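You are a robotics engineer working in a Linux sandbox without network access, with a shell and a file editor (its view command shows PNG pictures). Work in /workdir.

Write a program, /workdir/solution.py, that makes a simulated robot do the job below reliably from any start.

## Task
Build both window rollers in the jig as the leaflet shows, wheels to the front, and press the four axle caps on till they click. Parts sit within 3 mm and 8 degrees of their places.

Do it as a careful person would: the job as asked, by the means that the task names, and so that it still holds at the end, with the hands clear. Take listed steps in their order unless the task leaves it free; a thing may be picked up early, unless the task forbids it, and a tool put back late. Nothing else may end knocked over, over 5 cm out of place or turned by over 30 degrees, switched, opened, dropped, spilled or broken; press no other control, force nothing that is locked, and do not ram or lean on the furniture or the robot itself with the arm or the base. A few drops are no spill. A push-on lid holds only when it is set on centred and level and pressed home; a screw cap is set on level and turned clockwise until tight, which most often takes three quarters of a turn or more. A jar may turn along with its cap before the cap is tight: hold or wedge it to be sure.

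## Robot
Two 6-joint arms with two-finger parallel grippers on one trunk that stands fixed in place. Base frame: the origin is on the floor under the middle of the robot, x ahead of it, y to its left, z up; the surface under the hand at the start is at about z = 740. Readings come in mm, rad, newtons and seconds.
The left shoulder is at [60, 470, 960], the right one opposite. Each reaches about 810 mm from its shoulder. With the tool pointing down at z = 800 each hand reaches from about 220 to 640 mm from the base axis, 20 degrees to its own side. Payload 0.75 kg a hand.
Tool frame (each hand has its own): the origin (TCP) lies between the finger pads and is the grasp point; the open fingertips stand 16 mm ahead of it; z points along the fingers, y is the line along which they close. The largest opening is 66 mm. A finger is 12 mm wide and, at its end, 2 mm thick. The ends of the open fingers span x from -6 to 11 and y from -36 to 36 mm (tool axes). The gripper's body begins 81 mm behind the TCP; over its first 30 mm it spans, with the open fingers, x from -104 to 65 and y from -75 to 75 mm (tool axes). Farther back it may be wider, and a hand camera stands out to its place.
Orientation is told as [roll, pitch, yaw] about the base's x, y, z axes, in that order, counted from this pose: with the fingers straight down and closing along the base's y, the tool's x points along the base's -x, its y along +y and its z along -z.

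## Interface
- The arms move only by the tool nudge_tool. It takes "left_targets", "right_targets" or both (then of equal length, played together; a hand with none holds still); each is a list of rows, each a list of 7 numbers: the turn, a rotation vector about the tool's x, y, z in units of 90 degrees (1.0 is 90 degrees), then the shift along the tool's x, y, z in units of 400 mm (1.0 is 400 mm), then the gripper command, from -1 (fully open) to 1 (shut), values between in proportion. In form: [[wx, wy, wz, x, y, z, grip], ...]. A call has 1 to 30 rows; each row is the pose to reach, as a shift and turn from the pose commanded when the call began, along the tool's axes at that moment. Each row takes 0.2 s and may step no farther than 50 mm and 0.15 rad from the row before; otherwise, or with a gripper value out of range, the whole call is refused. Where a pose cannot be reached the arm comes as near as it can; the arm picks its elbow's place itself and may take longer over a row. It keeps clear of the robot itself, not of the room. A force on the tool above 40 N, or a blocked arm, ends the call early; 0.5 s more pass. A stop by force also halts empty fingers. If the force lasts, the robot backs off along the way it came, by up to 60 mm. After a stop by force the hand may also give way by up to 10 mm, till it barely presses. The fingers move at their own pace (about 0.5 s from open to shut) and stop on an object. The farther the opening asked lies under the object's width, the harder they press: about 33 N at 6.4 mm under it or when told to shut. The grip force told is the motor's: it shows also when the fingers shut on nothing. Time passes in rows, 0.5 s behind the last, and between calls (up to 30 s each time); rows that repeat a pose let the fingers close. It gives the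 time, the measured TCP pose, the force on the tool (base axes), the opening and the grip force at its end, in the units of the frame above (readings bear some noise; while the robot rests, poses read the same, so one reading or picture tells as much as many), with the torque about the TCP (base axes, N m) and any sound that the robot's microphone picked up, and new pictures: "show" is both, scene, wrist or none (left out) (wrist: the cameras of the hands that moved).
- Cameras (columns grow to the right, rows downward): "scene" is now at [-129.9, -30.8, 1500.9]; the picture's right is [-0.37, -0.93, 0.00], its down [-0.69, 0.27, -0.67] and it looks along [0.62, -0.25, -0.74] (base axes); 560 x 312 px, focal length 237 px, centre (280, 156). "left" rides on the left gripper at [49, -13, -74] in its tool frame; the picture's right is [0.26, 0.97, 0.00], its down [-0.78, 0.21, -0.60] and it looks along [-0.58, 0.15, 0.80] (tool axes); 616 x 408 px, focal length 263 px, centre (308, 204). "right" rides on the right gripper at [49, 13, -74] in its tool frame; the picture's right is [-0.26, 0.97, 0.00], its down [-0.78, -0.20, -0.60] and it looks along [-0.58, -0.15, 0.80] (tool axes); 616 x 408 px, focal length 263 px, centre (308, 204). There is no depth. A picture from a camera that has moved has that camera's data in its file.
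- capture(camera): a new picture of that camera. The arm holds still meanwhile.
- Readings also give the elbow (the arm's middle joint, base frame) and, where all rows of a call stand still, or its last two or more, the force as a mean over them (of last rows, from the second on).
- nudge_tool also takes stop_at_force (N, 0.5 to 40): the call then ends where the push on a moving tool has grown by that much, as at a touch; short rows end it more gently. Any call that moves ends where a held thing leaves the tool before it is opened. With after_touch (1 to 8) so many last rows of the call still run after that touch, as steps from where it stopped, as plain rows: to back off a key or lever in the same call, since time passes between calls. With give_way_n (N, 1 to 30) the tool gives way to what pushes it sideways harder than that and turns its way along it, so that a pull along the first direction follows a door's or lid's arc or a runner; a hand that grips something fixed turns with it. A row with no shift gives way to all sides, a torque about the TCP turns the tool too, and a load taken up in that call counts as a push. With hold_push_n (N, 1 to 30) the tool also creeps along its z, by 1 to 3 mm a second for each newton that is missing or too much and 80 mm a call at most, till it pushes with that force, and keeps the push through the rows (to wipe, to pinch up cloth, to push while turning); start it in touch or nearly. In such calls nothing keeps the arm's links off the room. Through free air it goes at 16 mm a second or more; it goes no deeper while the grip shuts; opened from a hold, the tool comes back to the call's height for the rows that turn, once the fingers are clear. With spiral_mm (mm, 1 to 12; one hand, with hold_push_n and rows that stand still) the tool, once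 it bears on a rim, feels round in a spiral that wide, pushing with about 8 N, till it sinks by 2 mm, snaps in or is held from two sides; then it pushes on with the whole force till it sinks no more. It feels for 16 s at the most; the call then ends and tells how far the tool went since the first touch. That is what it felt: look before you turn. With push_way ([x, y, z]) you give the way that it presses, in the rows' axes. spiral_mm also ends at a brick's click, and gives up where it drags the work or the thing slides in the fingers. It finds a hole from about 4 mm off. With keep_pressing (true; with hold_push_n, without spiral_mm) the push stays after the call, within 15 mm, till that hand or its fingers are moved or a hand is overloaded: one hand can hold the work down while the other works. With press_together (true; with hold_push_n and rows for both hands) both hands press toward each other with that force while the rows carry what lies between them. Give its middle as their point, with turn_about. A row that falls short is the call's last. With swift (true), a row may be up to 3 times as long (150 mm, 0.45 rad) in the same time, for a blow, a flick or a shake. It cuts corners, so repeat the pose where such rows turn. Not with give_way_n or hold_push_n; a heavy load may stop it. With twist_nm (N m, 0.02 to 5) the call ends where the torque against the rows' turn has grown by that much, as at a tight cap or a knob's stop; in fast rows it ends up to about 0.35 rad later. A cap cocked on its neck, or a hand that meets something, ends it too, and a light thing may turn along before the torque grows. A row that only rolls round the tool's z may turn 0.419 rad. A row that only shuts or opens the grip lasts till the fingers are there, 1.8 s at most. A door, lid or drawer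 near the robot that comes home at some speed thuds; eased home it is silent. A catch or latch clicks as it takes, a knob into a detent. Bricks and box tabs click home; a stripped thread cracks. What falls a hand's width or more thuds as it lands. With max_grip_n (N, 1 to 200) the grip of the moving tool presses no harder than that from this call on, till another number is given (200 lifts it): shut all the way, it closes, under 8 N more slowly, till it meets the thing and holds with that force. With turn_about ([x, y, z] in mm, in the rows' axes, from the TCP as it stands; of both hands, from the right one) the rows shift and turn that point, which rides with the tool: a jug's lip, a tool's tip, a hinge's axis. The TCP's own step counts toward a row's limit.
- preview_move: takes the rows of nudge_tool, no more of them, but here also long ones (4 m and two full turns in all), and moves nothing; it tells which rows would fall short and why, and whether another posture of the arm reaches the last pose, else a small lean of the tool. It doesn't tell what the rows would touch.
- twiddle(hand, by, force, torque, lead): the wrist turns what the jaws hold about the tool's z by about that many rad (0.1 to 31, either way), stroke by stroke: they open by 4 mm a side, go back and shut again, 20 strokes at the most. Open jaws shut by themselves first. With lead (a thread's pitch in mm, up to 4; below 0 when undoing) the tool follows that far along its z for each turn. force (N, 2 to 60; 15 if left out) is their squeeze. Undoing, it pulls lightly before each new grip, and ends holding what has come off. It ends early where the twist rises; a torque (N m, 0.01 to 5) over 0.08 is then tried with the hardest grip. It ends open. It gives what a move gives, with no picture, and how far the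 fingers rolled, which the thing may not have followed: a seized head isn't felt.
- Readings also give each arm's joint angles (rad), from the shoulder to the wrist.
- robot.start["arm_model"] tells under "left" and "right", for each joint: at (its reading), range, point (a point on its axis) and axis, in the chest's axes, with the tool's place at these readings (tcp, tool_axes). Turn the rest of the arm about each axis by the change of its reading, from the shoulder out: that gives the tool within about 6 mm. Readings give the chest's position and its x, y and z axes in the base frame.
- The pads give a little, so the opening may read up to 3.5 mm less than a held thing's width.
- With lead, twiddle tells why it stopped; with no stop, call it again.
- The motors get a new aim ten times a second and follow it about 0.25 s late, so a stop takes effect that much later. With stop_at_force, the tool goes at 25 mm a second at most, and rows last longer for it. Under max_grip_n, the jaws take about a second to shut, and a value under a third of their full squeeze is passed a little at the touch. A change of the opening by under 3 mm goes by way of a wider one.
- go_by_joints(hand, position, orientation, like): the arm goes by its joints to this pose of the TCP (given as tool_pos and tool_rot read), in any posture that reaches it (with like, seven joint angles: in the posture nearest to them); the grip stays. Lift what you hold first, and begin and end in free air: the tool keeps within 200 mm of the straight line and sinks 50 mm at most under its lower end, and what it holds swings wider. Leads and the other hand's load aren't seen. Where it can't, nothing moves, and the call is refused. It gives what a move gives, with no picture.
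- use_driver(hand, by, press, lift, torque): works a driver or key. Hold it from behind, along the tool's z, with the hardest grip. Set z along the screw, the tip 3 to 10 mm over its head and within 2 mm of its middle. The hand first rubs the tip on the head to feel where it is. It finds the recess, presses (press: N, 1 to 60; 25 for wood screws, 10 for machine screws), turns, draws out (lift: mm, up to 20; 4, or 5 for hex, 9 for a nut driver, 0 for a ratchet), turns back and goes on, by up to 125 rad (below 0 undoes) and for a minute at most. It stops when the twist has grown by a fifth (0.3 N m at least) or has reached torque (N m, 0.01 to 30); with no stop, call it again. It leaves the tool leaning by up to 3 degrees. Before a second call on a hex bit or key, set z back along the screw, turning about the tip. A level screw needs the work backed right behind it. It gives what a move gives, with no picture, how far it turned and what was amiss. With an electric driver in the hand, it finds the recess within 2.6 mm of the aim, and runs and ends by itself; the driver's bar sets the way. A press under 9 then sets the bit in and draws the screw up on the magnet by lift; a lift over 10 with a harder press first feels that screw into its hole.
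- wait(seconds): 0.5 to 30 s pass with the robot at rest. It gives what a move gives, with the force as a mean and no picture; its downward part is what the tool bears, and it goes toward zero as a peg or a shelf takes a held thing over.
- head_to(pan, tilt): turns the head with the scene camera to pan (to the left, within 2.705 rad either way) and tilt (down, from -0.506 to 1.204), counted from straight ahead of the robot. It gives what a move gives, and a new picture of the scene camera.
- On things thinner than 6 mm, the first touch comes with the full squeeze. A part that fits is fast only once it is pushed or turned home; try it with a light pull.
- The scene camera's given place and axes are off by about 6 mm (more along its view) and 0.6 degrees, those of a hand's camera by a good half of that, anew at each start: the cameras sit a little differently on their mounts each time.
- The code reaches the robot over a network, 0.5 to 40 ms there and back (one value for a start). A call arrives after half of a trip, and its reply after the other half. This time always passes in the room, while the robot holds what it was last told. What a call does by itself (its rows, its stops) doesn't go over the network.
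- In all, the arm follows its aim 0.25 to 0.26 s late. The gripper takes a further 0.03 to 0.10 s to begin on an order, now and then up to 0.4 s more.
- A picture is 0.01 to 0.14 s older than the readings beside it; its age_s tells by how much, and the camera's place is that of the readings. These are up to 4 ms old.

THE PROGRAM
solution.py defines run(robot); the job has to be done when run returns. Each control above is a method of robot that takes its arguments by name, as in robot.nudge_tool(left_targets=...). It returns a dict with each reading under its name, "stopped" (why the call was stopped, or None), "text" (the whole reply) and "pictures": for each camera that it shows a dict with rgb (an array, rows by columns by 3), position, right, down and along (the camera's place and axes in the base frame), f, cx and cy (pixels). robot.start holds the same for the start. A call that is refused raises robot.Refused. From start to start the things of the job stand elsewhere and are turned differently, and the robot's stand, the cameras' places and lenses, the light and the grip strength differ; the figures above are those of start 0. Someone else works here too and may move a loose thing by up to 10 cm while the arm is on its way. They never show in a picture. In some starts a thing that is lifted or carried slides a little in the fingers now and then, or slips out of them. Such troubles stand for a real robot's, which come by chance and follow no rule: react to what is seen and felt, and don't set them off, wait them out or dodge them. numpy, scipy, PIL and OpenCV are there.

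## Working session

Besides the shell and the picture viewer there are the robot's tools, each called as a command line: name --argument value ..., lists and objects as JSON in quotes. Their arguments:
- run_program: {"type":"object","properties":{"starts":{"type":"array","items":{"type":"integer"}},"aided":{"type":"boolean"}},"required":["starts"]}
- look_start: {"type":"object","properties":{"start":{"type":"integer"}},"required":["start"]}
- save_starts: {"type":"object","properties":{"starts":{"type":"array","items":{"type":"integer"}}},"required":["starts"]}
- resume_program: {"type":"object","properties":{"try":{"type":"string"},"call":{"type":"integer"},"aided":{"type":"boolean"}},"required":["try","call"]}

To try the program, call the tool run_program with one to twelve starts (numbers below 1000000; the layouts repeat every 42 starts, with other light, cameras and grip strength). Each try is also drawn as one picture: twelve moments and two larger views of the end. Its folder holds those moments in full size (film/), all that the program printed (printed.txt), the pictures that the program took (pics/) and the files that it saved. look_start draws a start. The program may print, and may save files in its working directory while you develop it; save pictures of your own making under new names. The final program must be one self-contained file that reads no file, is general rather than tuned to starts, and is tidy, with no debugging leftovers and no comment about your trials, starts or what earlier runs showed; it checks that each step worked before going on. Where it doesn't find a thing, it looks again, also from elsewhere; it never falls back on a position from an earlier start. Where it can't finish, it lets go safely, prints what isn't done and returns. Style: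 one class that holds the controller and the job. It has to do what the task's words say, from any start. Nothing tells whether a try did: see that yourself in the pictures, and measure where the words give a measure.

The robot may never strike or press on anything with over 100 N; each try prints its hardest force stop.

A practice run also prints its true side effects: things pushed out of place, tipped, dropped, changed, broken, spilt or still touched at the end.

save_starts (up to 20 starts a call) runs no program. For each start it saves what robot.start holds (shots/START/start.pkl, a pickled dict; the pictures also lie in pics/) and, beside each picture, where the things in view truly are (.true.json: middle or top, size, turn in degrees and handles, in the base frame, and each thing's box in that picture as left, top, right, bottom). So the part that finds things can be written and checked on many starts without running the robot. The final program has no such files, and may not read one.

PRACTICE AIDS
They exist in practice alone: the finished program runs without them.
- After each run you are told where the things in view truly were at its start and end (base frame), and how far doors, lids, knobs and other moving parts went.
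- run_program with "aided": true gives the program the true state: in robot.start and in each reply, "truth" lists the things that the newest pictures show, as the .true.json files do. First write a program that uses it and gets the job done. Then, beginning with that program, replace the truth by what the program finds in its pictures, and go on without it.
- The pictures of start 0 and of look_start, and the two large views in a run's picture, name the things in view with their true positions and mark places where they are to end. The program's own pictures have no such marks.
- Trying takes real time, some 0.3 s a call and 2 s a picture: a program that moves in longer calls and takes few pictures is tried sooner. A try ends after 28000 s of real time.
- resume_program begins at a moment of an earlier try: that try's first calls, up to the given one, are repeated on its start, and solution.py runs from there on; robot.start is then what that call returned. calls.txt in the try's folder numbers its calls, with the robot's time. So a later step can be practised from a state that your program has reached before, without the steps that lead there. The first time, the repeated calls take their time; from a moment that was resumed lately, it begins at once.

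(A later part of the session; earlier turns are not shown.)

```bash
cd /workdir && cat src/find.py src/plan.py
```

```text
def ramp(value, low, high):
    return np.clip((value - low) / (high - low), 0, 1)


def tint(view, kind):
    """How much each pixel's colour, told as its difference from the bench's wood, looks like that of a kind of part."""
    colour = view.colour - view.wood
    light, red, yellow = colour.mean(2), colour[..., 0] - colour[..., 1], colour[..., 1] - colour[..., 2]
    grey = ramp(-yellow, 0.06, 0.14) * ramp(-red, -0.1, 0.04)
    return {'housing': grey, 'wheel': grey * ramp(light, 0.0, 0.2), 'spacer': ramp(red, 0.15, 0.35),
            'cap': np.maximum(grey * ramp(-light, -0.35, -0.15), ramp(-light, 1.0, 1.4)),
            'plate': np.maximum(ramp(yellow, 0.04, 0.14) * ramp(-red, -0.1, -0.04), ramp(light, 0.2, 0.4))}[kind]


def stencil(shape, yaw, cell):
    """A filter that sets a shape's footprint against the ground around it."""
    size = int((shape.radius + 10) / cell)
    grid = np.moveaxis(np.mgrid[-size:size + 1, -size:size + 1], 0, -1) * cell @ about(2, yaw)[:2, :2]
    half = np.abs(shape.points[:, :2]).max(0)
    outside = (np.abs(grid) - half).max(-1) if len(shape.boxes) else np.linalg.norm(grid, axis=-1) - shape.radius
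    inner, outer = outside < -1, (outside > 3) & (outside < 9)
    return (inner / inner.sum() - outer / outer.sum()).astype(np.float32)


def patches(view, pixels, usable, kind, cell, yaws):
    """Cells of a grid on the bench, with a yaw each, where the colours suggest a part; the likeliest first."""
    likeness = usable * cv2.remap(tint(view, kind), pixels.astype(np.float32), None, cv2.INTER_LINEAR)
    answers = np.array([cv2.filter2D(likeness, -1, stencil(SHAPES[kind], yaw, cell)) for yaw in yaws])
    best, gap, found = answers.max(0) * usable, int(max(12, SHAPES[kind].radius / 3) / cell), []
    while len(found) < 8 and best.max() > 0.3:
        row, column = np.unravel_index(best.argmax(), best.shape)
        found.append(((row, column), yaws[answers[:, row, column].argmax()]))
        best[max(row - gap, 0):row + gap, max(column - gap, 0):column + gap] = 0
    return found


def aspects(shape, count=200, size=48):
    """Directions to see a shape from, and for each a sample of the edges that then show, and how much they tell."""
    z, angle = np.linspace(0.995, -0.995, count), np.arange(count) * 2.4
    ways, samples, sizes = np.c_[np.sqrt(1 - z ** 2) * np.cos(angle), np.sqrt(1 - z ** 2) * np.sin(angle), z], [], []
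    for way in ways:
        points, tangents, strands = outline(shape, 220 * way + shape.middle)
        weights = ~covered(shape, 220 * way + shape.middle, points, -0.12) * np.linalg.norm(np.cross(tangents, way), axis=1)
        marks = np.cumsum(weights / np.sqrt(np.maximum(np.bincount(strands)[strands], 25)))
        samples.append(np.stack([points, tangents])[:, np.searchsorted(marks, (np.arange(size) + 0.5) / size * marks[-1])])
        sizes.append((marks[-1], np.linalg.svd(np.cross(points - shape.middle, way), compute_uv=False)[:2].prod()))
    sizes = np.array(sizes) / np.max(sizes, 0)
    return SimpleNamespace(ways=ways, samples=np.array(samples), weights=sizes[:, 0] ** 0.5 * ramp(sizes[:, 1], 0, 0.75))


def plausibility(clues, shape, aspect, ground, poses, blur):
    """How well a shape at each of many poses explains the pictures' edges and colours, and rests on the ground."""
    total = 0
    for view in clues:
        seen = view.back @ poses
        way = ((-np.einsum('nji,nj->ni', seen[:, :3, :3], seen[:, :3, 3]) - shape.middle) @ aspect.ways.T).argmax(1)
        own, tangents = np.moveaxis(aspect.samples[way], 1, 0)
        pixels, middle = project(view, apply(seen, own)), project(view, apply(seen, shape.middle[None]))
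        along = (project(view, apply(seen, own + tangents)) - pixels) @ (1, 1j)
        edges = (-lookup(view.novel[blur], pixels) * (along.conj() / (np.abs(along) + 1e-6)) ** 2).real.mean(1)
        inside, outside = (lookup(view.tint, middle + scale * (pixels - middle)).mean(1) for scale in (0.7, 1.7))
        total = total + aspect.weights[way] * (edges + 0.3 * inside) - 0.15 * outside
    return total / len(clues) - unrest(shape, ground, poses)


def unrest(shape, ground, poses):
    """A cost for hovering over the ground's upper bound or sinking into its lower one."""
    points = apply(poses, shape.points[::1 + len(shape.points) // 60])
    over, under = (clearance(heights, points) for heights in ground)
    return 0.02 * (np.clip(over - 2, 0, 12) + np.clip(-under - 2, 0, 12))


def guesses(view, shape, chance, count=12000):
    """Poses of a shape at spots where the view's colours suggest it, at any yaw and height, most of them near upright."""
    spots = chance.choice(view.odds.size, count, p=view.odds.ravel() / view.odds.sum())
    eye, pixels = np.linalg.inv(view.back), np.transpose(np.unravel_index(spots, view.odds.shape)[::-1])
    rays = np.c_[(pixels - view.centre) / view.f, np.ones(count)] @ eye[:3, :3].T
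    places = eye[:3, 3] + rays * ((TABLE + chance.uniform(3, 45, count) - eye[2, 3]) / rays[:, 2])[:, None]
    angles = chance.random((count, 3)) ** (1, 2, 1) * (2 * np.pi, np.pi, 2 * np.pi)
    return frame(Rotation.from_euler('ZYZ', angles).as_matrix(), places) @ flat(*-shape.middle)


def ransack(clues, shape, aspect, ground, chance, brood=24):
    """Likely poses of a shape that may lie any way up: many guesses climb, and ever fewer, unlike ones go on."""
    poses = np.concatenate([guesses(view, shape, chance) for view in clues])[:, None]
    sizes = np.r_[np.full(3, 2.5 + shape.radius / 8), 0.35, 0.08 + 2 / shape.radius, 0.08 + 2 / shape.radius]
    for turn_number, count in enumerate(np.geomspace(700, 8, 15).astype(int)):
        scores = np.concatenate([plausibility(clues, shape, aspect, ground, some, turn_number // 5) for some in
                                 np.array_split(poses.reshape(-1, 4, 4), 1 + poses.size // 64000)]).reshape(poses.shape[:2])
        order = np.argsort(-scores.max(1))
        best = poses[order, scores.argmax(1)[order]]
        cells = np.c_[best[:, :3, 3] / 14, 1.5 * best[:, :3, 2], best[:, :3, 0] * len(shape.boxes[:1])].round()
        best = best[np.sort(np.unique(cells, axis=0, return_index=True)[1])[:count]]
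        steps = chance.normal(0, sizes * 0.88 ** turn_number, (len(best), brood, 6)) * (chance.random((len(best), brood, 6)) < 0.5)
        steps[:, 0] = 0
        turns = Rotation.from_rotvec(steps[..., 3:].reshape(-1, 3)).as_matrix().reshape(-1, brood, 3, 3)
        poses = best[:, None] @ frame(turns, steps[..., :3] + shape.middle) @ flat(*-shape.middle)
    return best


def settle(clues, shape, pose, others):
    """Draws a rough pose onto the edges of all views; gives that pose and how well it explains them."""
    spread, marks = np.diag(np.repeat([2.5, 0.12], 3) ** 2), []
    for view in 2 * clues:
        axes, hiding = np.kron(np.eye(2), view.back[:3, :3]), [(other.shape, view.back @ other.pose) for other in others]
        fit = match(view, shape, view.back @ pose, axes @ spread @ axes.T, hiding, tries=1)
        marks.append(fit.score if fit else 0.25)
        if marks[-1] > 0.3:
            pose, spread = np.linalg.inv(view.back) @ fit.pose, axes.T @ (fit.spread + 4 * bias(shape, fit.pose)) @ axes
    return pose, np.mean(marks[len(clues):])


def unearth(clues, shape, things, chance):
    """The pose of a shape that lies any way up among known things, if the views show it."""
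    heights = relief([(thing.shape, thing.pose) for thing in things])[0]
    ground, aspect = (heights, cv2.erode(heights, np.ones((9, 9)))), aspects(shape)
    poses = ransack(clues, shape, aspect, ground, chance)
    flips = frame([about(axis, np.pi) for axis in range(3)], 2 * np.outer((1, 1, 0), shape.middle))
    found = []
    for pose in [*poses, *(poses[:2, None] @ flips).reshape(-1, 4, 4)]:
        near = [thing for thing in things if np.linalg.norm((thing.pose - pose)[:3, 3]) < thing.shape.radius + shape.radius]
        pose, fine = settle(clues, shape, pose, near)
        score = plausibility(clues, shape, aspect, ground, pose[None], 2)[0] + 0.6 * fine - 0.1 * (pose[2, 2] < 0)
        found.append((score, fine, pose))
    score, fine, pose = max(found, key=lambda item: item[0])
    return pose if score > 0.8 and fine > 0.5 else None


def bench_shape():
    """What stands tall around the jig, in its axes: the leaning leaflets and the kit of the next work place."""
    shape = new_shape()
    for z in range(0, 290, 6):
        for y in ((-300, 218), (400, 850)):
            add_box(shape, (98 + 0.36 * z, 260), y, (z, z + 6))
    for x, y in ((-45, 358), (-97, 443), (30, 426)):
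        add_post(shape, x, y, 30, (0, 127))
    add_box(shape, (-225, -145), (412, 450), (0, 142))
    add_box(shape, (-240, 96), (470, 850), (0, 60))
    return sampled(shape)


def grips(x, y, low, touch, azimuths, width, opening, cost=0.0, ahead=0.0, leans=(5, 15, 25, 33, 39, 43, 46)):
    """Ways to pinch a part at (x, y): the fingertips' middle at the height touch, their corners not under low."""
    ways = []
    for azimuth in np.radians(azimuths):
        for lean in np.radians(leans):
            rot, past = leaning(azimuth, lean), ahead * np.sin(lean) * np.array([np.cos(azimuth), np.sin(azimuth)])
            middle = np.r_[past + (x, y), max(touch, low + 4.9 * np.sin(lean))]
            ways.append(SimpleNamespace(pose=frame(rot, middle - rot @ TIP), width=width, opening=opening,
                                        cost=cost + (lean - 0.4) ** 2 + 0.5 * ramp(lean, 0.68, 0.8)))
    return ways


TIP, HEEL = np.array([3.55, 0.0, 16.2]), np.array([-0.5, 0.0, 16.2])
BENCH, BENCH_AREA = bench_shape(), ((-242, 245), (-293, 410))
KINDS = {
    'housing': SimpleNamespace(
        on='jig', seats=[flat(x, 0, 16, -np.pi / 2) for x in (34, -34)], entry=7.8, home=2.2, release=0,
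        turns=1, two_faced=False,
        grips=grips(0, 12.75, 6.6, 9, (0, 180), 4.5, 13)
        + [grip for x in (-31, 31) for azimuth, along in zip(range(0, 360, 20), np.cos(np.radians(range(0, 360, 20))))
           for grip in grips(x, -7, 13, 17, [azimuth], 6, 16, 1.3 + along ** 2 + 0.7 * (x * along > 10), 3, (15, 27, 36, 43))]),
    'wheel': SimpleNamespace(
        on='housing', seats=[flat(x, -7, 4.5) for x in (-31, 31)], entry=21.5, home=18.3, release=13,
        turns=24, two_faced=True,
        grips=grips(0, 0, 1.8, 4.3, [0], 29.6, 40, ahead=2)),
    'spacer': SimpleNamespace(
        on='housing', seats=[flat(0, -3.2, 4.5)], entry=8.4, home=7.1, release=6.8,
        turns=2, two_faced=True,
        grips=grips(0, 0, 5.3, 0, [0], 20.8, 31, ahead=4) + grips(0, 0, 5.3, 0, [90], 24.6, 35, ahead=4)
        + [grip for skew, cost in ((0, 1.5), (5, 1.6), (10, 3))
           for grip in grips(0, 0, 4.2, 0, np.unique(np.add.outer((50, 130), (-skew, skew))), 32, 42, cost, 6 + skew / 6)]),
    'plate': SimpleNamespace(
        on='housing', seats=[flat(0, 0, 14.7)], entry=11.3, home=3.5, release=0,
        turns=1, two_faced=False,
        grips=grips(0, 4, 6.5, 9, (0, 180), 3.1, 14) + grips(0, 4, 7, 11, (90, 270), 24, 35, 0.5, 2)
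        + grips(0, 4, 7, 11, (78, 102, 258, 282), 24, 35, 1.0, 3)
        + grips(0, 4, 7, 11, (69, 111, 249, 291), 23.5, 35, 2.0, 4)),
    'cap': SimpleNamespace(
        on='housing', seats=[flat(x, -7, 17.2) for x in (-31, 31)], entry=8.8, home=0, release=0,
        turns=24, two_faced=False,
        grips=grips(0, 0, 3, 5.5, [0], 13.9, 25, ahead=2)),
}


def is_fallen(part):
    return part.pose[2, 3] > TABLE + 3 or part.pose[2, 2] < 0.99


def is_home(part, seat):
    """Whether a part that has fallen lies in a seat; a cap may still stand on the tip of its axle."""
    pose, step = np.linalg.inv(seat.on.pose @ seat.pose) @ part.pose, 2 * np.pi / KINDS[part.kind].turns
    twist = abs((yaw_of(pose) + step / 2) % step - step / 2) * len(part.shape.boxes[:1])
    return (np.linalg.norm(pose[:2, 3]) < 2 and abs(pose[2, 3]) < (6 if part.kind == 'cap' else 1.3)
            and twist < 0.06 and np.linalg.norm(pose[:2, 2]) < (0.2 if part.kind == 'cap' else 0.05) and pose[2, 2] > 0)


def tip_height(tool):
    return apply(tool, TIP[None])[0, 2] - TABLE


def finger_points(opening):
    """Points all over both fingers, in tool axes."""
    low, high = finger_corners(0)[:2].reshape(2, 2, 4, 3).transpose(1, 0, 2, 3)
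    cuts = [low[0] + share * (high[0] - low[0]) for share in (0, 0.08, 0.17, 0.28, 0.4, 0.6, 0.8, 1)] + [high[1]]
    points = np.concatenate([np.concatenate([cut, (cut + cut[[1, 3, 0, 2]]) / 2]) for cut in cuts])
    points = points + np.multiply.outer(opening, [[0, 0.5, 0]])
    return np.concatenate([points, points * [1, -1, 1]], -2)


def body_points(hand, q, tool):
    """Points on the gripper's rail, bracket, camera and wrist, and under the forearm."""
    own = [(x, y, z) for x, z in ((-25, -81), (25, -81), (-35, -111)) for y in np.linspace(-75, 75, 9)]
    own += [(x, y, z) for x, z in ((-104, -97), (-85, -94), (-65, -90), (65, -68), (80, -110)) for y in (-28, 0, 28)]
    own += [(x, y, z) for x, y in ((-38, 0), (38, 0), (0, -38), (0, 38)) for z in (-140, -170, -200, -230)]
    _, points, axes = forward(hand, q)
    forearm = [points[..., 3, :] + share * (points[..., 2, :] - points[..., 3, :]) + side * axes[..., 1, :] - 40 * UP
               for share in (0, 0.1, 0.2, 0.35) for side in (-25, 0, 25)]
    return np.concatenate([apply(tool, np.array(own, float)), np.stack(forearm, -2)], -2)


def relief(placed):
    """Maps of the height over the bench, with everything widened by 1, by 4 and by 11 mm."""
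    heights, pieces = np.zeros((1000, 1800), np.float32), []
    heights[:190] = 100
    for shape, pose in placed:
        pieces += [apply(pose, np.stack(np.meshgrid(*box.T), -1).reshape(-1, 3)) for box in shape.boxes]
        pieces += [apply(pose, np.array([(x + radius * np.cos(a), y + radius * np.sin(a), z)
                                         for a in np.arange(16) * np.pi / 8 for z in ends]))
                   for x, y, radius, *ends in shape.posts]
    for piece in sorted(pieces, key=lambda piece: piece[:, 2].max()):
        outline = cv2.convexHull((piece[:, 1::-1] + (900, 0)).round().astype(np.int32))
        cv2.fillConvexPoly(heights, outline, piece[:, 2].max() - TABLE)
    return [cv2.dilate(heights, cv2.getStructuringElement(cv2.MORPH_ELLIPSE, (size, size))) for size in (3, 9, 23)]


def clearance(heights, points):
    """How far the lowest of each set of points stays above a height map."""
    return (points[..., 2] - TABLE - lookup(heights, points[..., 1::-1] + (900, 0))).min(-1)


def awkwardness(q):
    """A cost for a posture, which grows toward the joints' limits and is endless beyond them."""
    within = ((q > (-2.6, -1.6, 0.43, -1.9, 0.28, -2.92)) & (q < (2.6, 1.2, 2.7, 1.9, 2.08, 2.92))).all(-1)
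    cost = 3.5 * ramp(q[..., 1], 1.05, 1.2) ** 3 + ramp(-q[..., 4], -0.6, -0.28) ** 2 + 0.4 * q[..., 3] ** 2
    return np.where(within, cost + ramp(np.abs(q[..., 5]), 2.6, 2.92) + ramp(q[..., 4], 1.8, 2.08), np.inf)


def overlaps(thing, other):
    """Whether the other thing stands so near that both cannot be where they seem."""
    reach = thing.shape.points[:, :2].max(0) + other.shape.points[:, :2].max(0).min() - 2
    place = np.abs((np.linalg.inv(thing.pose) @ other.pose)[:3, 3])
    if is_fallen(thing) or is_fallen(other):
        return thing.kind == other.kind and np.linalg.norm(place) < 8
    return np.linalg.norm(place[:2] / reach, 2 if not len(thing.shape.boxes) else 4) < 1


def doubt_on_bench(view, kind, doubt):
    """The spread (camera axes) of a thing that stands level and whose place is known to so many millimetres."""
    shape, axes = SHAPES[kind], np.kron(np.eye(2), view.back[:3, :3])
    turning = 1.3 * doubt / shape.radius if len(shape.boxes) else 0.001
    return axes @ np.diag([doubt, doubt, 0.7 * doubt, 0.01, 0.01, turning]) ** 2 @ axes.T


def best_way_round(view, kind, pose, doubt):
    """The best fit of a part that stands on the bench near this pose (camera axes), whichever way round."""
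    turns = KINDS[kind].turns
    fits = [match(view, SHAPES[kind], pose @ flat(0, 0, 0, yaw), doubt_on_bench(view, kind, doubt))
            for yaw in (0, np.pi / turns)[:1 + (turns <= 2)]]
    return max(filter(None, fits), key=lambda fit: fit.score, default=None)
```

```bash
cd /workdir && cat src/kin.py src/shapes.py
```

```text
import re
from types import SimpleNamespace

import numpy as np
import cv2
from scipy.spatial.transform import Rotation

TABLE = 740.0
HANDS = ('left', 'right')
SHOULDER = {'left': np.array([60.0, 470.0, 960.0]), 'right': np.array([60.0, -470.0, 960.0])}
SENSE = {'left': np.array([-1, 1, 1, -1, 1, -1]), 'right': np.ones(6)}
UPPER, BEND, FORE, HAND = np.hypot(59.55, 300.0), np.arctan2(59.55, 300.0), 300.0, 199.75
DOWN, UP = np.diag([-1.0, 1.0, -1.0]), np.array([0.0, 0.0, 1.0])


def about(axis, angle):
    angle = np.asarray(angle, float)
    i, j = (axis + 1) % 3, (axis + 2) % 3
    rot = np.zeros(angle.shape + (3, 3))
    rot[..., axis, axis] = 1
    rot[..., i, i] = rot[..., j, j] = np.cos(angle)
    rot[..., j, i] = np.sin(angle)
    rot[..., i, j] = -np.sin(angle)
    return rot


def frame(rot, pos):
    rot, pos = np.asarray(rot, float), np.asarray(pos, float)
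    out = np.zeros(np.broadcast_shapes(rot.shape[:-2], pos.shape[:-1]) + (4, 4))
    out[..., :3, :3], out[..., :3, 3], out[..., 3, 3] = rot, pos, 1
    return out


def turn(vector):
    return cv2.Rodrigues(np.asarray(vector, float))[0]


def turn_of(rot):
    return Rotation.from_matrix(rot).as_rotvec()


def apply(pose, points):
    return points @ np.swapaxes(pose[..., :3, :3], -1, -2) + pose[..., None, :3, 3]


def shifted(pose, twist):
    """The pose moved and turned about its own origin, along the axes it is given in."""
    return frame(turn(twist[3:]) @ pose[..., :3, :3], pose[..., :3, 3] + twist[:3])


def twist_between(pose, goal):
    return np.r_[goal[:3, 3] - pose[:3, 3], turn_of(goal[:3, :3] @ pose[:3, :3].T)]


def raised(pose, height):
    return frame(pose[..., :3, :3], pose[..., :3, 3] + np.multiply.outer(height, UP))


def flat(x, y, z, yaw=0.0):
    return frame(about(2, yaw), np.stack(np.broadcast_arrays(x, y, z), -1))


def lever(arm):
    """What a shift and turn at one point come to at another point, that far away."""
    return np.block([[np.eye(3), np.cross(arm, np.eye(3))], [np.zeros((3, 3)), np.eye(3)]])


def yaw_of(pose):
    return np.arctan2(pose[1, 0] - pose[0, 1], pose[0, 0] + pose[1, 1])


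def forward(hand, q):
    """Tool pose and, for each joint, a point on its axis and the axis."""
    q = np.moveaxis(q, -1, 0)
    yaw = about(2, q[0])
    arm = yaw @ about(1, q[1] + q[2])
    rolled = arm @ about(2, q[3])
    rot = rolled @ about(1, q[4]) @ about(2, q[5])
    elbow = SHOULDER[hand] + UPPER * (yaw @ about(1, q[1] + BEND))[..., 2]
    wrist = elbow + FORE * arm[..., 2]
    points = np.stack(np.broadcast_arrays(SHOULDER[hand], SHOULDER[hand], elbow, wrist, wrist, wrist), -2)
    axes = np.stack([yaw[..., 2], yaw[..., 1], yaw[..., 1], arm[..., 2], rolled[..., 1], rot[..., 2]], -2)
    return frame(rot, wrist + HAND * rot[..., 2]), points, axes


def jacobian(hand, q, point):
    """How each joint shifts and turns a point that rides with the tool."""
    _, points, axes = forward(hand, q)
    return np.vstack([np.cross(axes, point - points).T, axes.T])


def inverse(hand, pose):
    """Joint angles (elbow up, wrist bent forward) of one or many poses; NaN where too far."""
    wrist = pose[..., :3, 3] - HAND * pose[..., :3, 2] - SHOULDER[hand]
    cosine = ((wrist ** 2).sum(-1) - UPPER ** 2 - FORE ** 2) / (2 * UPPER * FORE)
    fold = np.arccos(np.where(np.abs(cosine) <= 1, cosine, np.nan))
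    yaw = np.arctan2(wrist[..., 1], wrist[..., 0])
    pitch = (np.arctan2(np.hypot(wrist[..., 0], wrist[..., 1]), wrist[..., 2])
             - np.arctan2(FORE * np.sin(fold), UPPER + FORE * np.cos(fold)))
    rest = np.swapaxes(about(2, yaw) @ about(1, pitch + fold), -1, -2) @ pose[..., :3, :3]
    return np.stack([yaw, pitch - BEND, fold + BEND, np.arctan2(rest[..., 1, 2], rest[..., 0, 2]),
                     np.arccos(np.clip(rest[..., 2, 2], -1, 1)),
                     np.arctan2(rest[..., 2, 1], -rest[..., 2, 0])], -1)


def leaning(azimuth, lean):
    """Tool axes with the fingers leaning toward the azimuth and the camera on their upper side."""
    return about(2, azimuth) @ about(1, -np.asarray(lean)) @ np.diag([1.0, -1.0, -1.0])


def read_pose(reply, hand):
    return frame(Rotation.from_euler('xyz', reply[hand + '_tool_rot']).as_matrix() @ DOWN, reply[hand + '_tool_pos'])


def read_joints(reply, hand):
    """The coarse joint readings, sharpened by the reading of the tool's pose."""
    q = np.delete(reply[hand + '_joint angles'], 2) * SENSE[hand]
    pose, grain = forward(hand, q)[0], np.repeat([0.08, 0.0004], 3)
    slopes = jacobian(hand, q, pose[:3, 3]) / grain[:, None]
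    gap = twist_between(pose, read_pose(reply, hand)) / grain
    return q + np.linalg.solve(slopes.T @ slopes + np.eye(6) / 0.0006 ** 2, slopes.T @ gap)


def friction_lag(hand, q):
    """How far each joint rests from its aim after it has turned forward, and after it has turned back."""
    tool, points, axes = forward(hand, q)
    shoulder, elbow, wrist = points[..., 1, :], points[..., 2, :], points[..., 3, :]
    weights = [(7.8, (shoulder + elbow) / 2), (7.4, (elbow + wrist) / 2), (8.3, 0.55 * wrist + 0.45 * tool[..., :3, 3])]
    load = [sum(weight * (np.cross(UP, middle - points[..., joint, :]) * axes[..., joint, :]).sum(-1)
                for weight, middle in weights[joint - 1:]) / 1000 for joint in (1, 2, 3)]
    load = np.stack([0 * load[0], *load, 0 * load[0], 0 * load[0]], -1)
    return ((load * [0, 0.85, 0, 9, 0, 0] + [-1.9, -0.65, 1, -2.7, -3.4, -4.2]) / 1000,
            (load * [0, 4.26, 5.04, 9, 0, 0] + [1.9, 2.77, -2.8, 2.7, 4.1, 4.2]) / 1000)


def new_shape():
    return SimpleNamespace(boxes=[], posts=[], lines=[], rings=[], tubes=[])


def add_box(shape, x, y, z, edges='tbv'):
    """A box with those of its top, bottom and vertical edges that show in pictures."""
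    x, y = sorted(x), sorted(y)
    shape.boxes.append(list(zip(x, y, z)))
    corners = [(x[0], y[0]), (x[1], y[0]), (x[1], y[1]), (x[0], y[1])]
    for a, b in zip(corners, corners[1:] + corners[:1]):
        ends = {'t': ((*a, z[1]), (*b, z[1])), 'b': ((*a, z[0]), (*b, z[0])), 'v': ((*a, z[0]), (*a, z[1]))}
        shape.lines += [ends[edge] for edge in edges]


def add_post(shape, x, y, radius, z, edges='tv'):
    shape.posts.append((x, y, radius, *z))
    shape.rings += [(x, y, radius, z[edge == 't']) for edge in edges if edge in 'tb']
    if 'v' in edges:
        shape.tubes.append((x, y, radius, *z))


def jig_shape():
    shape, top = new_shape(), 16.0
    add_box(shape, (-66.6, 66.6), (-84, 84), (0, top), 'tv')
    for row in (-34, 34):
        for side in (-1, 1):
            shape.rings += [(np.sign(row) * 57.8, side * 75.8, 3.7, top + 0.6)] * 4  # The screws stand out most.
            add_box(shape, (row + side * 16.8, row + side * 21.5), (-50, 50), (top, top + 3.8), '')
            add_box(shape, (row - 15, row + 15), (side * 57.7, side * 64.5), (top, top + 7.8), 't')
            shape.lines += [((row + side * x, -50, top + z), (row + side * x, 50, top + z))
                            for x, z in ((15.5, 0), (16.8, 3.8), (21.5, 3.8), (21.5, 0))]
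            shape.lines += [((row - 15, side * y, top), (row + 15, side * y, top)) for y in (56.5, 64.5)]
    return sampled(shape)


def housing_shape():
    shape, floor, top = new_shape(), 4.5, 14.7
    add_box(shape, (-48, 48), (-15, 15), (0, floor), '')
    add_box(shape, (-48, 48), (10.5, 15), (0, top), '')
    shape.lines += [((-x, y, z), (x, y, z)) for x, y, z in (
        (56, -15, 0), (56, 15, 0), (48, -15, floor), (48, 10.5, floor), (48, 10.5, top), (48, 15, top))]
    for side in (-1, 1):
        add_box(shape, (side * 48, side * 56), (-15, 15), (0, top), 'tv')
        shape.lines += [((side * x, -15, z), (side * x, 15, z)) for x, z in ((56, 0), (48, floor))]
        for x, y, radius, tip, height in ((31, -7, 3, 2, 26), (6.5, -3.2, 1.95, 1.15, 12.9)):
            add_post(shape, side * x, y, radius, (floor, height - 1.1), 'v')
            add_post(shape, side * x, y, tip, (height - 1.1, height), 't')
    return sampled(shape)


def wheel_shape():
    shape = new_shape()
    add_post(shape, 0, 0, 14.95, (0, 9.3), 'tb')
    shape.rings += [(0, 0, 6.8, 9.3), (0, 0, 3.3, 9.3)]
    return sampled(shape)


def spacer_shape():
    shape = new_shape()
    add_box(shape, (-12.5, 12.5), (-10.47, 10.47), (0, 9.4))
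    shape.rings += [(x, 0, 2.3, 9.4) for x in (-6.5, 6.5)]
    return sampled(shape)


def plate_shape():
    shape = new_shape()
    add_box(shape, (-56, 56), (-15, 15), (0, 2.5), 't')
    add_box(shape, (-11.9, 11.9), (2.45, 5.6), (2.5, 17.6))
    add_box(shape, (-55.6, 55.6), (-14.6, 14.6), (0, 1), 'b')  # This and the lower rings show only from below.
    shape.rings += [(x, -7, 3.4, z) for x in (-31, 31) for z in (0, 2.5)]
    return sampled(shape)


def cap_shape():
    shape = new_shape()
    add_post(shape, 0, 0, 6.85, (0, 9.9), 'tbv')
    add_post(shape, 0, 0, 5, (9.9, 12.1), 't')
    shape.rings.append((0, 0, 3.2, 0))
    return sampled(shape)


def finger_shape(width):
    """The edges by which both fingers stand out in their own camera, in tool axes."""
    shape = new_shape()
    for side in (-1, 1):
        tip = np.array([[8.42, 2.0, 16.2], [-1.33, 0, 16.2], [8.42, 0, 16.2]]) + [0, width / 2, 0]
        lines = [(tip[0], tip[0] + [6.97, 14.55, -34]), (tip[1], tip[1] + [-14.83, 4.03, -42]), (tip[1], tip[2])]
        shape.lines += list(np.array(lines) * [1, side, 1])
    return sampled(shape)


def sampled(shape):
    """Adds points along the shape's edges, a millimetre apart, with their directions and strand numbers."""
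    points, tangents = [], []
    for a, b in np.array(shape.lines, float):
        length = np.linalg.norm(b - a)
        count = max(1, int(length))
        points.append(a + np.outer((np.arange(count) + 0.5) / count, b - a))
        tangents.append(np.tile((b - a) / length, (count, 1)))
    for x, y, radius, z in shape.rings:
        angle = np.linspace(0, 2 * np.pi, int(2 * np.pi * radius), endpoint=False)
        points.append(np.c_[x + radius * np.cos(angle), y + radius * np.sin(angle), 0 * angle + z])
        tangents.append(np.c_[-np.sin(angle), np.cos(angle), 0 * angle])
    shape.strands = np.repeat(np.arange(len(points)), [len(strand) for strand in points])
    shape.points, shape.tangents = np.vstack(points), np.vstack(tangents)
    shape.boxes = np.array(shape.boxes, float).reshape(-1, 2, 3)
    shape.radius = np.hypot(*shape.points[:, :2].T).max()
    shape.height = shape.points[:, 2].max()
    shape.middle = (0.5 * shape.points[:, 2].mean() + 0.2 * shape.height) * UP
    return shape


SHAPES = {'jig': jig_shape(), 'housing': housing_shape(), 'wheel': wheel_shape(), 'spacer': spacer_shape(),
          'plate': plate_shape(), 'cap': cap_shape()}
```

```bash
cd /workdir && cat src/vision.py; cat dev/hooks.py dev/logw.py dev/long.py dev/drop.py
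```

```text
def outline(shape, eye):
    """Edge points, their directions and strand numbers, with the sides of round parts as seen from the eye."""
    points, tangents, strands = [shape.points], [shape.tangents], [shape.strands]
    for x, y, radius, low, high in shape.tubes:
        way = eye[:2] - (x, y)
        spread = np.arccos(min(1.0, radius / max(np.hypot(*way), 1e-6)))
        z = np.linspace(low + 0.5, high - 0.5, max(2, round((high - low) / 3) * 3))
        for angle in np.arctan2(way[1], way[0]) + np.array([spread, -spread]):
            points.append(np.c_[0 * z + x + radius * np.cos(angle), 0 * z + y + radius * np.sin(angle), z])
            tangents.append(np.tile([0.0, 0.0, 1.0], (len(z), 1)))
            strands.append(np.full(len(z), strands[-1][-1] + 1))
    return np.vstack(points), np.vstack(tangents), np.concatenate(strands)


def covered(shape, eye, points, grow):
    """Which points lie behind the shape, grown by so much, when seen from the eye."""
    rays = points - eye
    rays[np.abs(rays) < 1e-9] = 1e-9
    a, b = (shape.boxes[:, :1] - grow - eye) / rays, (shape.boxes[:, 1:] + grow - eye) / rays
    enter, leave = np.minimum(a, b).max(2), np.maximum(a, b).min(2)
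    hidden = ((enter < leave) & (enter < 1) & (leave > 0)).any(0)
    for x, y, radius, low, high in shape.posts:
        way = eye[:2] - (x, y)
        square, middle = (rays[:, :2] ** 2).sum(1), rays[:, :2] @ way
        root = np.sqrt(np.maximum(middle ** 2 - square * (way @ way - (radius + grow) ** 2), 0))
        a, b = (low - grow - eye[2]) / rays[:, 2], (high + grow - eye[2]) / rays[:, 2]
        enter = np.maximum((-middle - root) / square, np.minimum(a, b))
        leave = np.minimum((-middle + root) / square, np.maximum(a, b))
        hidden |= (enter < leave) & (enter < 1) & (leave > 0)
    return hidden


def prepare(picture):
    """A picture with what the matching needs: its smoothed light and a coarse and a fine field of edge directions."""
    log = np.log(picture['rgb'].astype(np.float32) + 20)
    view = SimpleNamespace(rgb=picture['rgb'], f=picture['f'], light=cv2.GaussianBlur(np.exp(log), (0, 0), 0.5), fields=[],
                           centre=np.array([picture['cx'], picture['cy']]) - 0.5, size=np.array(log.shape[1::-1]))
    view.colour = cv2.GaussianBlur(np.log(picture['rgb'].astype(np.float32) + 8), (0, 0), 0.6)
    for blur, floor in ((1.4, 0.018), (0.7, 0.035)):
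        smooth = cv2.GaussianBlur(log, (0, 0), blur)
        slope = (cv2.Scharr(smooth, -1, 1, 0) + 1j * cv2.Scharr(smooth, -1, 0, 1)) / 32
        view.fields.append((slope ** 2).sum(2) / ((np.abs(slope) ** 2).sum(2) + floor ** 2))
    return view


def project(view, points):
    return view.f * points[..., :2] / np.maximum(points[..., 2:], 1.0) + view.centre


def pixel_slopes(view, points, origin):
    """How the pixels of points (camera axes) move with a shift and a turn about the origin."""
    lens = np.zeros((len(points), 2, 3))
    lens[:, 0, 0] = lens[:, 1, 1] = 1
    lens[:, :, 2] = -points[:, :2] / points[:, 2:]
    lens *= (view.f / points[:, 2])[:, None, None]
    return np.concatenate([lens, np.cross((points - origin)[:, None], lens)], 2)


def lookup(image, pixels):
    column = np.clip(pixels[..., 0] + 0.5, 0, image.shape[1] - 1).astype(int)
    return image[np.clip(pixels[..., 1] + 0.5, 0, image.shape[0] - 1).astype(int), column]


def visible_edges(view, shape, pose, others=(), gap=2.0, masked=True):
    """The edges that a shape at this pose (camera axes) would show, about gap pixels apart."""
    eye = -pose[:3, :3].T @ pose[:3, 3]
    own, tangents, strands = outline(shape, eye)
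    points, tangents = apply(pose, own), tangents @ pose[:3, :3].T
    pixels = project(view, points)
    along = project(view, points + 0.1 * tangents) - pixels
    length = np.linalg.norm(along, axis=1) + 1e-9
    keep = np.diff(np.floor(np.cumsum(np.minimum(10 * length / gap, 1))), prepend=0) > 0
    keep &= (points[:, 2] > 20) & (length * points[:, 2] > 0.025 * view.f)
    keep[keep] = ~covered(shape, eye, own[keep], -0.12)
    total = keep.sum()
    if masked:
        keep &= (pixels > 3).all(1) & (pixels < view.size - 4).all(1) & ~lookup(view.mask, pixels)
    for other, place in others:
        back = np.linalg.inv(place)
        keep[keep] = ~covered(other, back[:3, 3], apply(back, points[keep]), -0.12)
    return SimpleNamespace(points=points[keep], tangents=tangents[keep], pixels=pixels[keep], strands=strands[keep],
                           normals=along[keep, ::-1] * [-1, 1] / length[keep, None], count=keep.sum(),
                           share=keep.sum() / max(total, 1), gap=gap)


def merged(sets, origin):
    """One see-through shape made of several sets of visible edges."""
    shape = new_shape()
    shape.boxes = np.zeros((0, 2, 3))
    shape.points = np.vstack([edges.points for edges in sets]) - origin
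    shape.tangents = np.vstack([edges.tangents for edges in sets])
    shape.strands = np.concatenate([edges.strands + 100 * k for k, edges in enumerate(sets)])
    return shape


def agreement(field, edges, shifts=np.zeros((1, 2))):
    """How well the picture's edges run along the model's, from 0 to 1, at each shift; long ones count less a pixel."""
    weights = np.maximum(np.bincount(edges.strands)[edges.strands] * edges.gap, 30) ** -0.5
    wanted = weights * (edges.normals[:, 0] - 1j * edges.normals[:, 1]) ** 2
    return (lookup(field, edges.pixels + shifts[:, None]) @ wanted).real / max(weights.sum(), 1e-9)


def nearest_edges(view, edges, reach):
    """For each model point the distance along its normal to an edge in the picture, and that edge's strength."""
    steps = np.arange(-reach - 1, reach + 1.01, 0.25)
    spots = (edges.pixels[:, None] + edges.normals[:, None] * steps[:, None]).astype(np.float32)
    profile = cv2.remap(view.light, spots, None, cv2.INTER_CUBIC, borderMode=cv2.BORDER_REPLICATE)
    slope, steps = (profile[:, 4:] - profile[:, :-4]) / profile.mean(1, keepdims=True), steps[2:-2]
    pooled, count = slope.copy(), np.ones(len(slope))
    same = (np.diff(edges.strands) == 0) & (np.linalg.norm(np.diff(edges.pixels, axis=0), axis=1) < 8)
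    pooled[1:] += slope[:-1] * same[:, None, None]
    pooled[:-1] += slope[1:] * same[:, None, None]
    count[1:] += same
    count[:-1] += same
    strength = np.linalg.norm(pooled, axis=2) / count[:, None]
    before, at, after = strength[:, :-2], strength[:, 1:-1], strength[:, 2:]
    peaks = np.where((at >= after) & (at > before), at, 0)
    best = np.arange(len(at)), (np.sqrt(peaks) * np.exp(-(steps[1:-1] / reach) ** 2)).argmax(1)
    fine = 0.125 * (before - after)[best] / np.minimum((before - 2 * at + after)[best], -1e-6)
    return steps[1:-1][best[1]] + np.clip(fine, -0.25, 0.25), peaks[best]


def refine(view, shape, pose, spread, twist, others=(), masked=True):
    """Draws the shape onto the picture's edges; pose and spread are what was expected (camera axes)."""
    weight = np.linalg.inv(spread)
    for reach in (4, 3, 2, 1.5, 1.5):
        place = shifted(pose, twist)
        edges = visible_edges(view, shape, place, others, masked=masked)
        if edges.count < 12:
            return None
        gaps, strength = nearest_edges(view, edges, reach)
        slopes = np.einsum('ni,nij->nj', edges.normals, pixel_slopes(view, edges.points, place[:3, 3]))
        base = np.clip((strength - 0.015) / 0.1, 0, 1) * 12 / np.sqrt(len(gaps)) / 0.3 ** 2 / 4
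        step = np.zeros(6)
        for scale in (0.6, 0.4, 0.3):
            trust = base / (1 + ((gaps - slopes @ step) / (scale * reach)) ** 2)
            gained = slopes.T @ (slopes * trust[:, None])
            step = np.linalg.solve(gained + weight, slopes.T @ (trust * gaps) - weight @ twist)
        twist = twist + step
    edges = visible_edges(view, shape, shifted(pose, twist), others, masked=masked)
    return SimpleNamespace(twist=twist, pose=shifted(pose, twist), spread=np.linalg.inv(gained + weight), edges=edges,
                           score=agreement(view.fields[1], edges)[0], surprise=np.sqrt(twist @ weight @ twist))


def match(view, shape, pose, spread, others=(), masked=True, tries=2):
    """Searches for a shape wherever the spread of its pose lets it be, and returns the best fit."""
    edges = visible_edges(view, shape, pose, others, 4.0, masked)
    if edges.count < 8 or edges.share < 0.2:
        return None
    slopes = pixel_slopes(view, edges.points, pose[:3, 3])
    mean = slopes.mean(0)
    cloud = mean @ spread @ mean.T + 0.5 * np.eye(2)
    reach = min(3.2 * np.sqrt(np.linalg.eigvalsh(cloud)[1]), 130)
    shifts = np.mgrid[-reach:reach:2, -reach:reach:2].reshape(2, -1).T
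    odds = np.einsum('ni,ij,nj->n', shifts, np.linalg.inv(cloud), shifts)
    shifts, odds = shifts[odds < 11], odds[odds < 11]
    steer = spread @ mean.T @ np.linalg.inv(cloud)
    root = np.linalg.cholesky(spread - steer @ mean @ spread + 1e-12 * np.eye(6))
    bends = np.einsum('ni,nij->nj', edges.normals, slopes - mean) @ root / np.sqrt(len(slopes))
    _, sizes, modes = np.linalg.svd(bends, full_matrices=False)
    counts = [min(int(2.5 * size / 1.5), most) for size, most in zip(sizes, (6, 2))]
    found = []
    for a in range(-counts[0], counts[0] + 1):
        for b in range(-counts[1], counts[1] + 1):
            amount = np.array([a, b]) * 2.5 / (np.array(counts) + 0.5)
            twist = root @ (amount @ modes[:2])
            trial = visible_edges(view, shape, shifted(pose, twist), others, max(4.0, len(slopes) / 30), masked)
            scores = agreement(view.fields[0], trial, shifts) - 0.004 * (odds + amount @ amount)
            best = np.argsort(-scores)[:40]
            near = (shifts[best, None] + np.mgrid[-1:2, -1:2].reshape(2, -1).T).reshape(-1, 2)
            scores = np.repeat(scores[best], 9) + 2 * agreement(view.fields[1], trial, near)
            found.append((scores.max(), twist + steer @ near[scores.argmax()]))
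    found.sort(key=lambda item: -item[0])
    fits = [refine(view, shape, pose, spread, twist, others, masked) for _, twist in found[:tries]]
    return max(filter(None, fits), key=lambda fit: fit.score, default=None)


def bias(shape, pose):
    """The spread by which blur and light falsify a fit, however many edges it has: most along the line of sight."""
    spread = np.diag(np.repeat([0.12, 0.001 + 0.2 / shape.radius], 3) ** 2)
    sight = pose[:3, 3] * (0.005 + np.linalg.norm(pose[:3, 3]) / 1000 / shape.radius)
    spread[:3, :3] += np.outer(sight, sight)
    return spread


def finger_corners(width):
    """Corners of the convex pieces of each finger, from its tip to its slide, in tool axes."""
    tip = [(-1.4, 0, 16.2), (8.5, 0, 16.2), (-1.4, 2, 16.2), (8.5, 2, 16.2)]
    waist = [(-16.3, 3.4, -26), (17.3, 3.4, -26), (-16.3, 20, -26), (17.3, 20, -26)]
    root = [(-27, 2.5, -56), (27, 2.5, -56), (-27, 26, -56), (27, 26, -56)]
    knuckle = [(-18, 10, -36), (22.5, 10, -36), (-18, 24, -36), (22.5, 24, -36)]
    slide = [(-27, 3, -80), (27, 3, -80), (-27, 30, -80), (27, 30, -80)]
    pieces = np.array([tip + waist, waist + root, knuckle + root, root + slide]) + [0, width / 2, 0]
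    return np.concatenate([pieces, pieces * [1, -1, 1]])


def finger_mask(view, mount, width):
    mask = np.zeros(view.rgb.shape[:2], np.uint8)
    for piece in finger_corners(width):
        pixels = project(view, apply(np.linalg.inv(mount), piece))
        cv2.fillConvexPoly(mask, cv2.convexHull(np.clip(pixels, -4000, 4000).round().astype(np.int32)), 1)
    return cv2.dilate(mask, np.ones((5, 5))) > 0


import sys as _sys, time as _time
_T = open('trace.txt', 'w'); _D = [0]; _N = [0]; _LOG = [None]
np.set_printoptions(suppress=True, precision=2, linewidth=200)


def _say(*a):
    print('%4d' % _N[0], ' ' * _D[0] + ' '.join(map(str, a)), file=_T, flush=True)


def _wrap(name, before=None, after=None):
    f = getattr(RollerBuilder, name, None)
    if f is None: return
    def g(s, *a, **k):
        if before: before(s, *a, **k)
        _D[0] += 1
        try: r = f(s, *a, **k)
        except (RuntimeError, ValueError) as e:
            if not hasattr(e, 'said'):
                _say('MISHAP', name, e); e.said = 1
                if not isinstance(e, RuntimeError): import traceback; _say('CRASH', traceback.format_exc()[-900:])
            raise
        finally: _D[0] -= 1
        if after: after(s, r, *a, **k)
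        return r
    setattr(RollerBuilder, name, g)


def _p(pose): return np.r_[pose[:3, 3], np.degrees(yaw_of(pose))].round(1)
def _call(s, r, name, **k):
    _N[0] += 1
    for l in s.reading['text'].split('\n'):
        if not l.startswith(('left', 'right', 'clock', 'chest', 'head', 'stops so')) and l.strip() and 'picture' not in l[:30]: _say('TEXT', l[:160])
def _sight(s, fit, arm, view, thing, start=None):
    if fit: view.__dict__.setdefault('fits', []).append((thing.kind, bool(thing.holder), fit.good, fit.score, fit.edges.share, fit.surprise, fit.pose, fit.twist, fit.edges.pixels.astype(np.float32)))
def _look(s, r, arm, view=None):
    fits = r.__dict__.pop('fits', [])
    _say('look', arm.name[0], *['%s%s%s%.2f/%.1f/%.0f' % (k[:2], '*' * h, '=' if g else '!', sc, sh, su) for k, h, g, sc, sh, su, *_ in fits if h or not g or k in ('jig', 'housing', 'fingers')], 'n', len(s.things))
    if arm.load: _say(' held', arm.load.pose[:3, 3], 'tilt', np.degrees(turn_of((s.tool(arm) @ arm.load.pose)[:3, :3] @ about(2, -yaw_of(s.tool(arm) @ arm.load.pose)))[:2]), 'w', s.reading[arm.name + '_grip_width'])
    s.robot._put('look', {}, dict(n=_N[0], hand=arm.name, fits=fits, back=r.back, mount=s.mount(arm), error=arm.error, tool=s.tool(arm), width=s.reading[arm.name + '_grip_width'],
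                                  things=[(t.kind, t.holder and t.holder.name, t.pose, bool(t.seat)) for t in s.things]))
def _plan(s, p, kind, *a):
    gi = [g is p.grip for g in KINDS[kind].grips].index(True)
    _say('PLAN', kind, p.arm.name, 'grip w%.0f az%.0f lean%.0f' % (p.grip.width, np.degrees(np.arctan2(p.grip.pose[1, 2], p.grip.pose[0, 2])), np.degrees(np.arccos(-p.grip.pose[2, 2]))), 'cost %.1f' % p.cost, _p(p.part.pose), '->', _p(p.goal), 'seat' if p.seat else 'HOP', 'clock', s.reading['clock'], 'cpu %.0f' % _time.process_time())
def _slide0(s, arm, *a, **k): s._q0 = s.joints(arm); s._a0 = arm.aim
def _slide(s, r, arm, point, goal, wrist=None, *a, **k):
    q = s.joints(arm)
    _say('slide', 'err', (apply(s.tool(arm), point[None])[0] - goal), 'z %.1f' % (goal[2] - TABLE), 'dq', (1000 * (q - s._q0)).round().astype(int), 'da', (1000 * (arm.aim - s._a0)).round().astype(int), 'lag', (1000 * (q - arm.aim)).round().astype(int))
_wrap('locate', lambda s, arm, *a: setattr(s, '_v0', s.spread[arm.slot.start, arm.slot.start]), lambda s, r, arm, *a: (r is None or s.spread[arm.slot.start, arm.slot.start] > s._v0) and _say('LOCATE', 'lost' if r is None else 'doubt'))
_wrap('call', None, _call); _wrap('sight', None, _sight); _wrap('look', None, _look); _wrap('plan', None, _plan); _wrap('slide', _slide0, _slide)
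_wrap('survey', None, lambda s, r: [_say('thing', t.kind, _p(t.pose)) for t in s.things] + [_say(a.name, np.degrees(a.error[:6]), a.error[6:9], a.error[15:18]) for a in s.arms])
_wrap('set_opening', None, lambda s, r, arm, o: _say('open', o, r))
_wrap('lower', None, lambda s, r, plan, h, *a, **k: _say('lower to %.1f got %.1f' % (h, r), s.reading[plan.arm.name + '_contact_force']))
_wrap('fly', None, lambda s, r, arm, goal, *a, **k: _say('fly', arm.name, goal, 'err', (1000 * (s.joints(arm) - goal)).round().astype(int)))
_wrap('press', lambda s, *a, **k: _say('press'), lambda s, r, *a, **k: _say('pressed', r))
_wrap('glide', None, lambda s, r, arm, aims, *a, **k: len(aims) == 1 and _say('glide', s.tool(arm)[:3, 3], s.reading[arm.name + '_contact_force'], (1000 * (s.joints(arm) - arm.aim)).round().astype(int)))
_wrap('sits', lambda s, arm, view, part: _say('SEAT', part.kind, twist_between(s.seated_pose(part), part.pose) * [1, 1, 1, 57, 57, 57], '%.2f' % part.score), lambda s, r, *a: r or _say('UNSEATED'))
for _n in ('pick', 'place', 'align', 'search', 'free_hand', 'release', 'confirm', 'insert', 'tamp'): _wrap(_n, lambda s, *a, _n=_n, **k: _say(_n))
_wrap('find_jig', None, lambda s, r, view, *a: _say('JIG', r and (round(r.score, 2), _p(np.linalg.inv(view.back) @ r.pose))))
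_wrap('survey', None, lambda s, r: s.robot._put('survey', {}, dict(things=[(t.kind, t.pose) for t in s.things])))


import pickle as _pickle, time as _time


class _Logged:
    def __init__(s, robot):
        s._r = robot; s.start = robot.start; s.Refused = robot.Refused
        s._f = open('log.pkl', 'wb'); s._t = _time.time(); s._put('start', {}, robot.start)
    def _put(s, name, k, o):
        o = dict(o)
        if o.get('pictures'):
            o['pictures'] = {c: {**p, 'rgb': cv2.imencode('.png', p['rgb'])[1]} for c, p in o['pictures'].items()}
        o['real'] = _time.time() - s._t; o['cpu'] = _time.process_time()
        _pickle.dump((name, k, o), s._f); s._f.flush()
    def __getattr__(s, name):
        def call(**k):
            o = getattr(s._r, name)(**k); s._put(name, k, o); return o
        return call


_run = run


def run(robot):
    import signal, faulthandler
    limit = globals().get('_LIMIT', 1500)
    def late(*a): raise SystemError('watchdog')
    try:
        signal.signal(signal.SIGALRM, late); signal.alarm(limit)
    except ValueError: pass
    faulthandler.dump_traceback_later(limit + 30, exit=True, file=open('hang.txt', 'w'))
    _run(_Logged(robot))
    signal.alarm(0); faulthandler.cancel_dump_traceback_later()

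_LIMIT = 4500

import os as _os
_rng = np.random.default_rng(_os.getpid())
_place = RollerBuilder.place


def _drop_place(self, plan):
    arm, part = plan.arm, plan.part
    if not plan.seat or getattr(plan.seat, 'dropped', False) or _rng.random() < {'housing': 0.55, 'wheel': 0.5, 'spacer': 0.2, 'plate': 0.2, 'cap': 0.1}[part.kind]:
        return _place(self, plan)
    plan.seat.dropped = True
    self.rise(arm, CARRY)
    high = raised(plan.put, min(CARRY, CARRY + 8 - tip_height(plan.put)))
    mode = _rng.integers(3)
    if mode == 0: high[:2, 3] += _rng.normal(0, 25, 2); high[2, 3] += 5
    q = self.joints_for(arm, high)
    self.fly(arm, q if np.isfinite(awkwardness(q)) else self.joints_for(arm, raised(plan.put, 50)))
    if mode == 2:
        self.look_holding(arm)
        self.poise(arm, self.goal_of(plan), KINDS[part.kind].entry + 11, part.pose[:3, 3])
    at = self.tool(arm) @ part.pose
    arm.opening = plan.grip.width + 12
    self.drive(arm, [arm.aim] * 8)
    arm.load = None; self.forget(part)
    self.rise(arm, CARRY + 12); self.set_opening(arm, WIDE)
    _say('DROP', part.kind, mode, _p(at), 'seat', _p(plan.goal))
    seen = {}
    for d, off in ((180, (0, 0, 0)), (110, (0, 0, 0)), (240, (-70, 0, 0))):
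        view = self.look_at(arm, np.r_[at[:2, 3], TABLE + 15] + off, d)
        if view:
            self.look(arm, view)
            truth = self.reading.get('truth') or []
            self.robot._put('drop', {}, dict(n=_N[0], kind=part.kind, truth=truth, at=at))
    self.lost = getattr(self, 'lost', []) + [part.kind] * bool(self.missing(part.kind))
    _say('DROPPED', 'missing' if part.kind in self.lost else 'found', self.lost)
    self.seats_done = getattr(self, 'seats_done', [])


RollerBuilder.place = _drop_place
RollerBuilder.missing = lambda self, kind: sum(t.kind == kind for t in self.things) + getattr(self, 'lost', []).count(kind) < (4 if kind in ('wheel', 'cap') else 2)


def _fill(self, kind):
    facts, self.mishaps = KINDS[kind], 0
    seats = [SimpleNamespace(on=thing, pose=pose) for thing in self.things if thing.kind == facts.on for pose in facts.seats]
    for attempt in range(2 * len(seats) + 2):
        if seats and self.mishaps < 3 and any(t.kind == kind and self.is_loose(t) for t in self.things):
            self.attempt(self.move_part, kind, seats)
        seats = [seat for seat in seats if not any(thing.seat is seat for thing in self.things)]
    return 0


RollerBuilder.fill = _fill
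RollerBuilder.tamp = lambda self, cap: None
```

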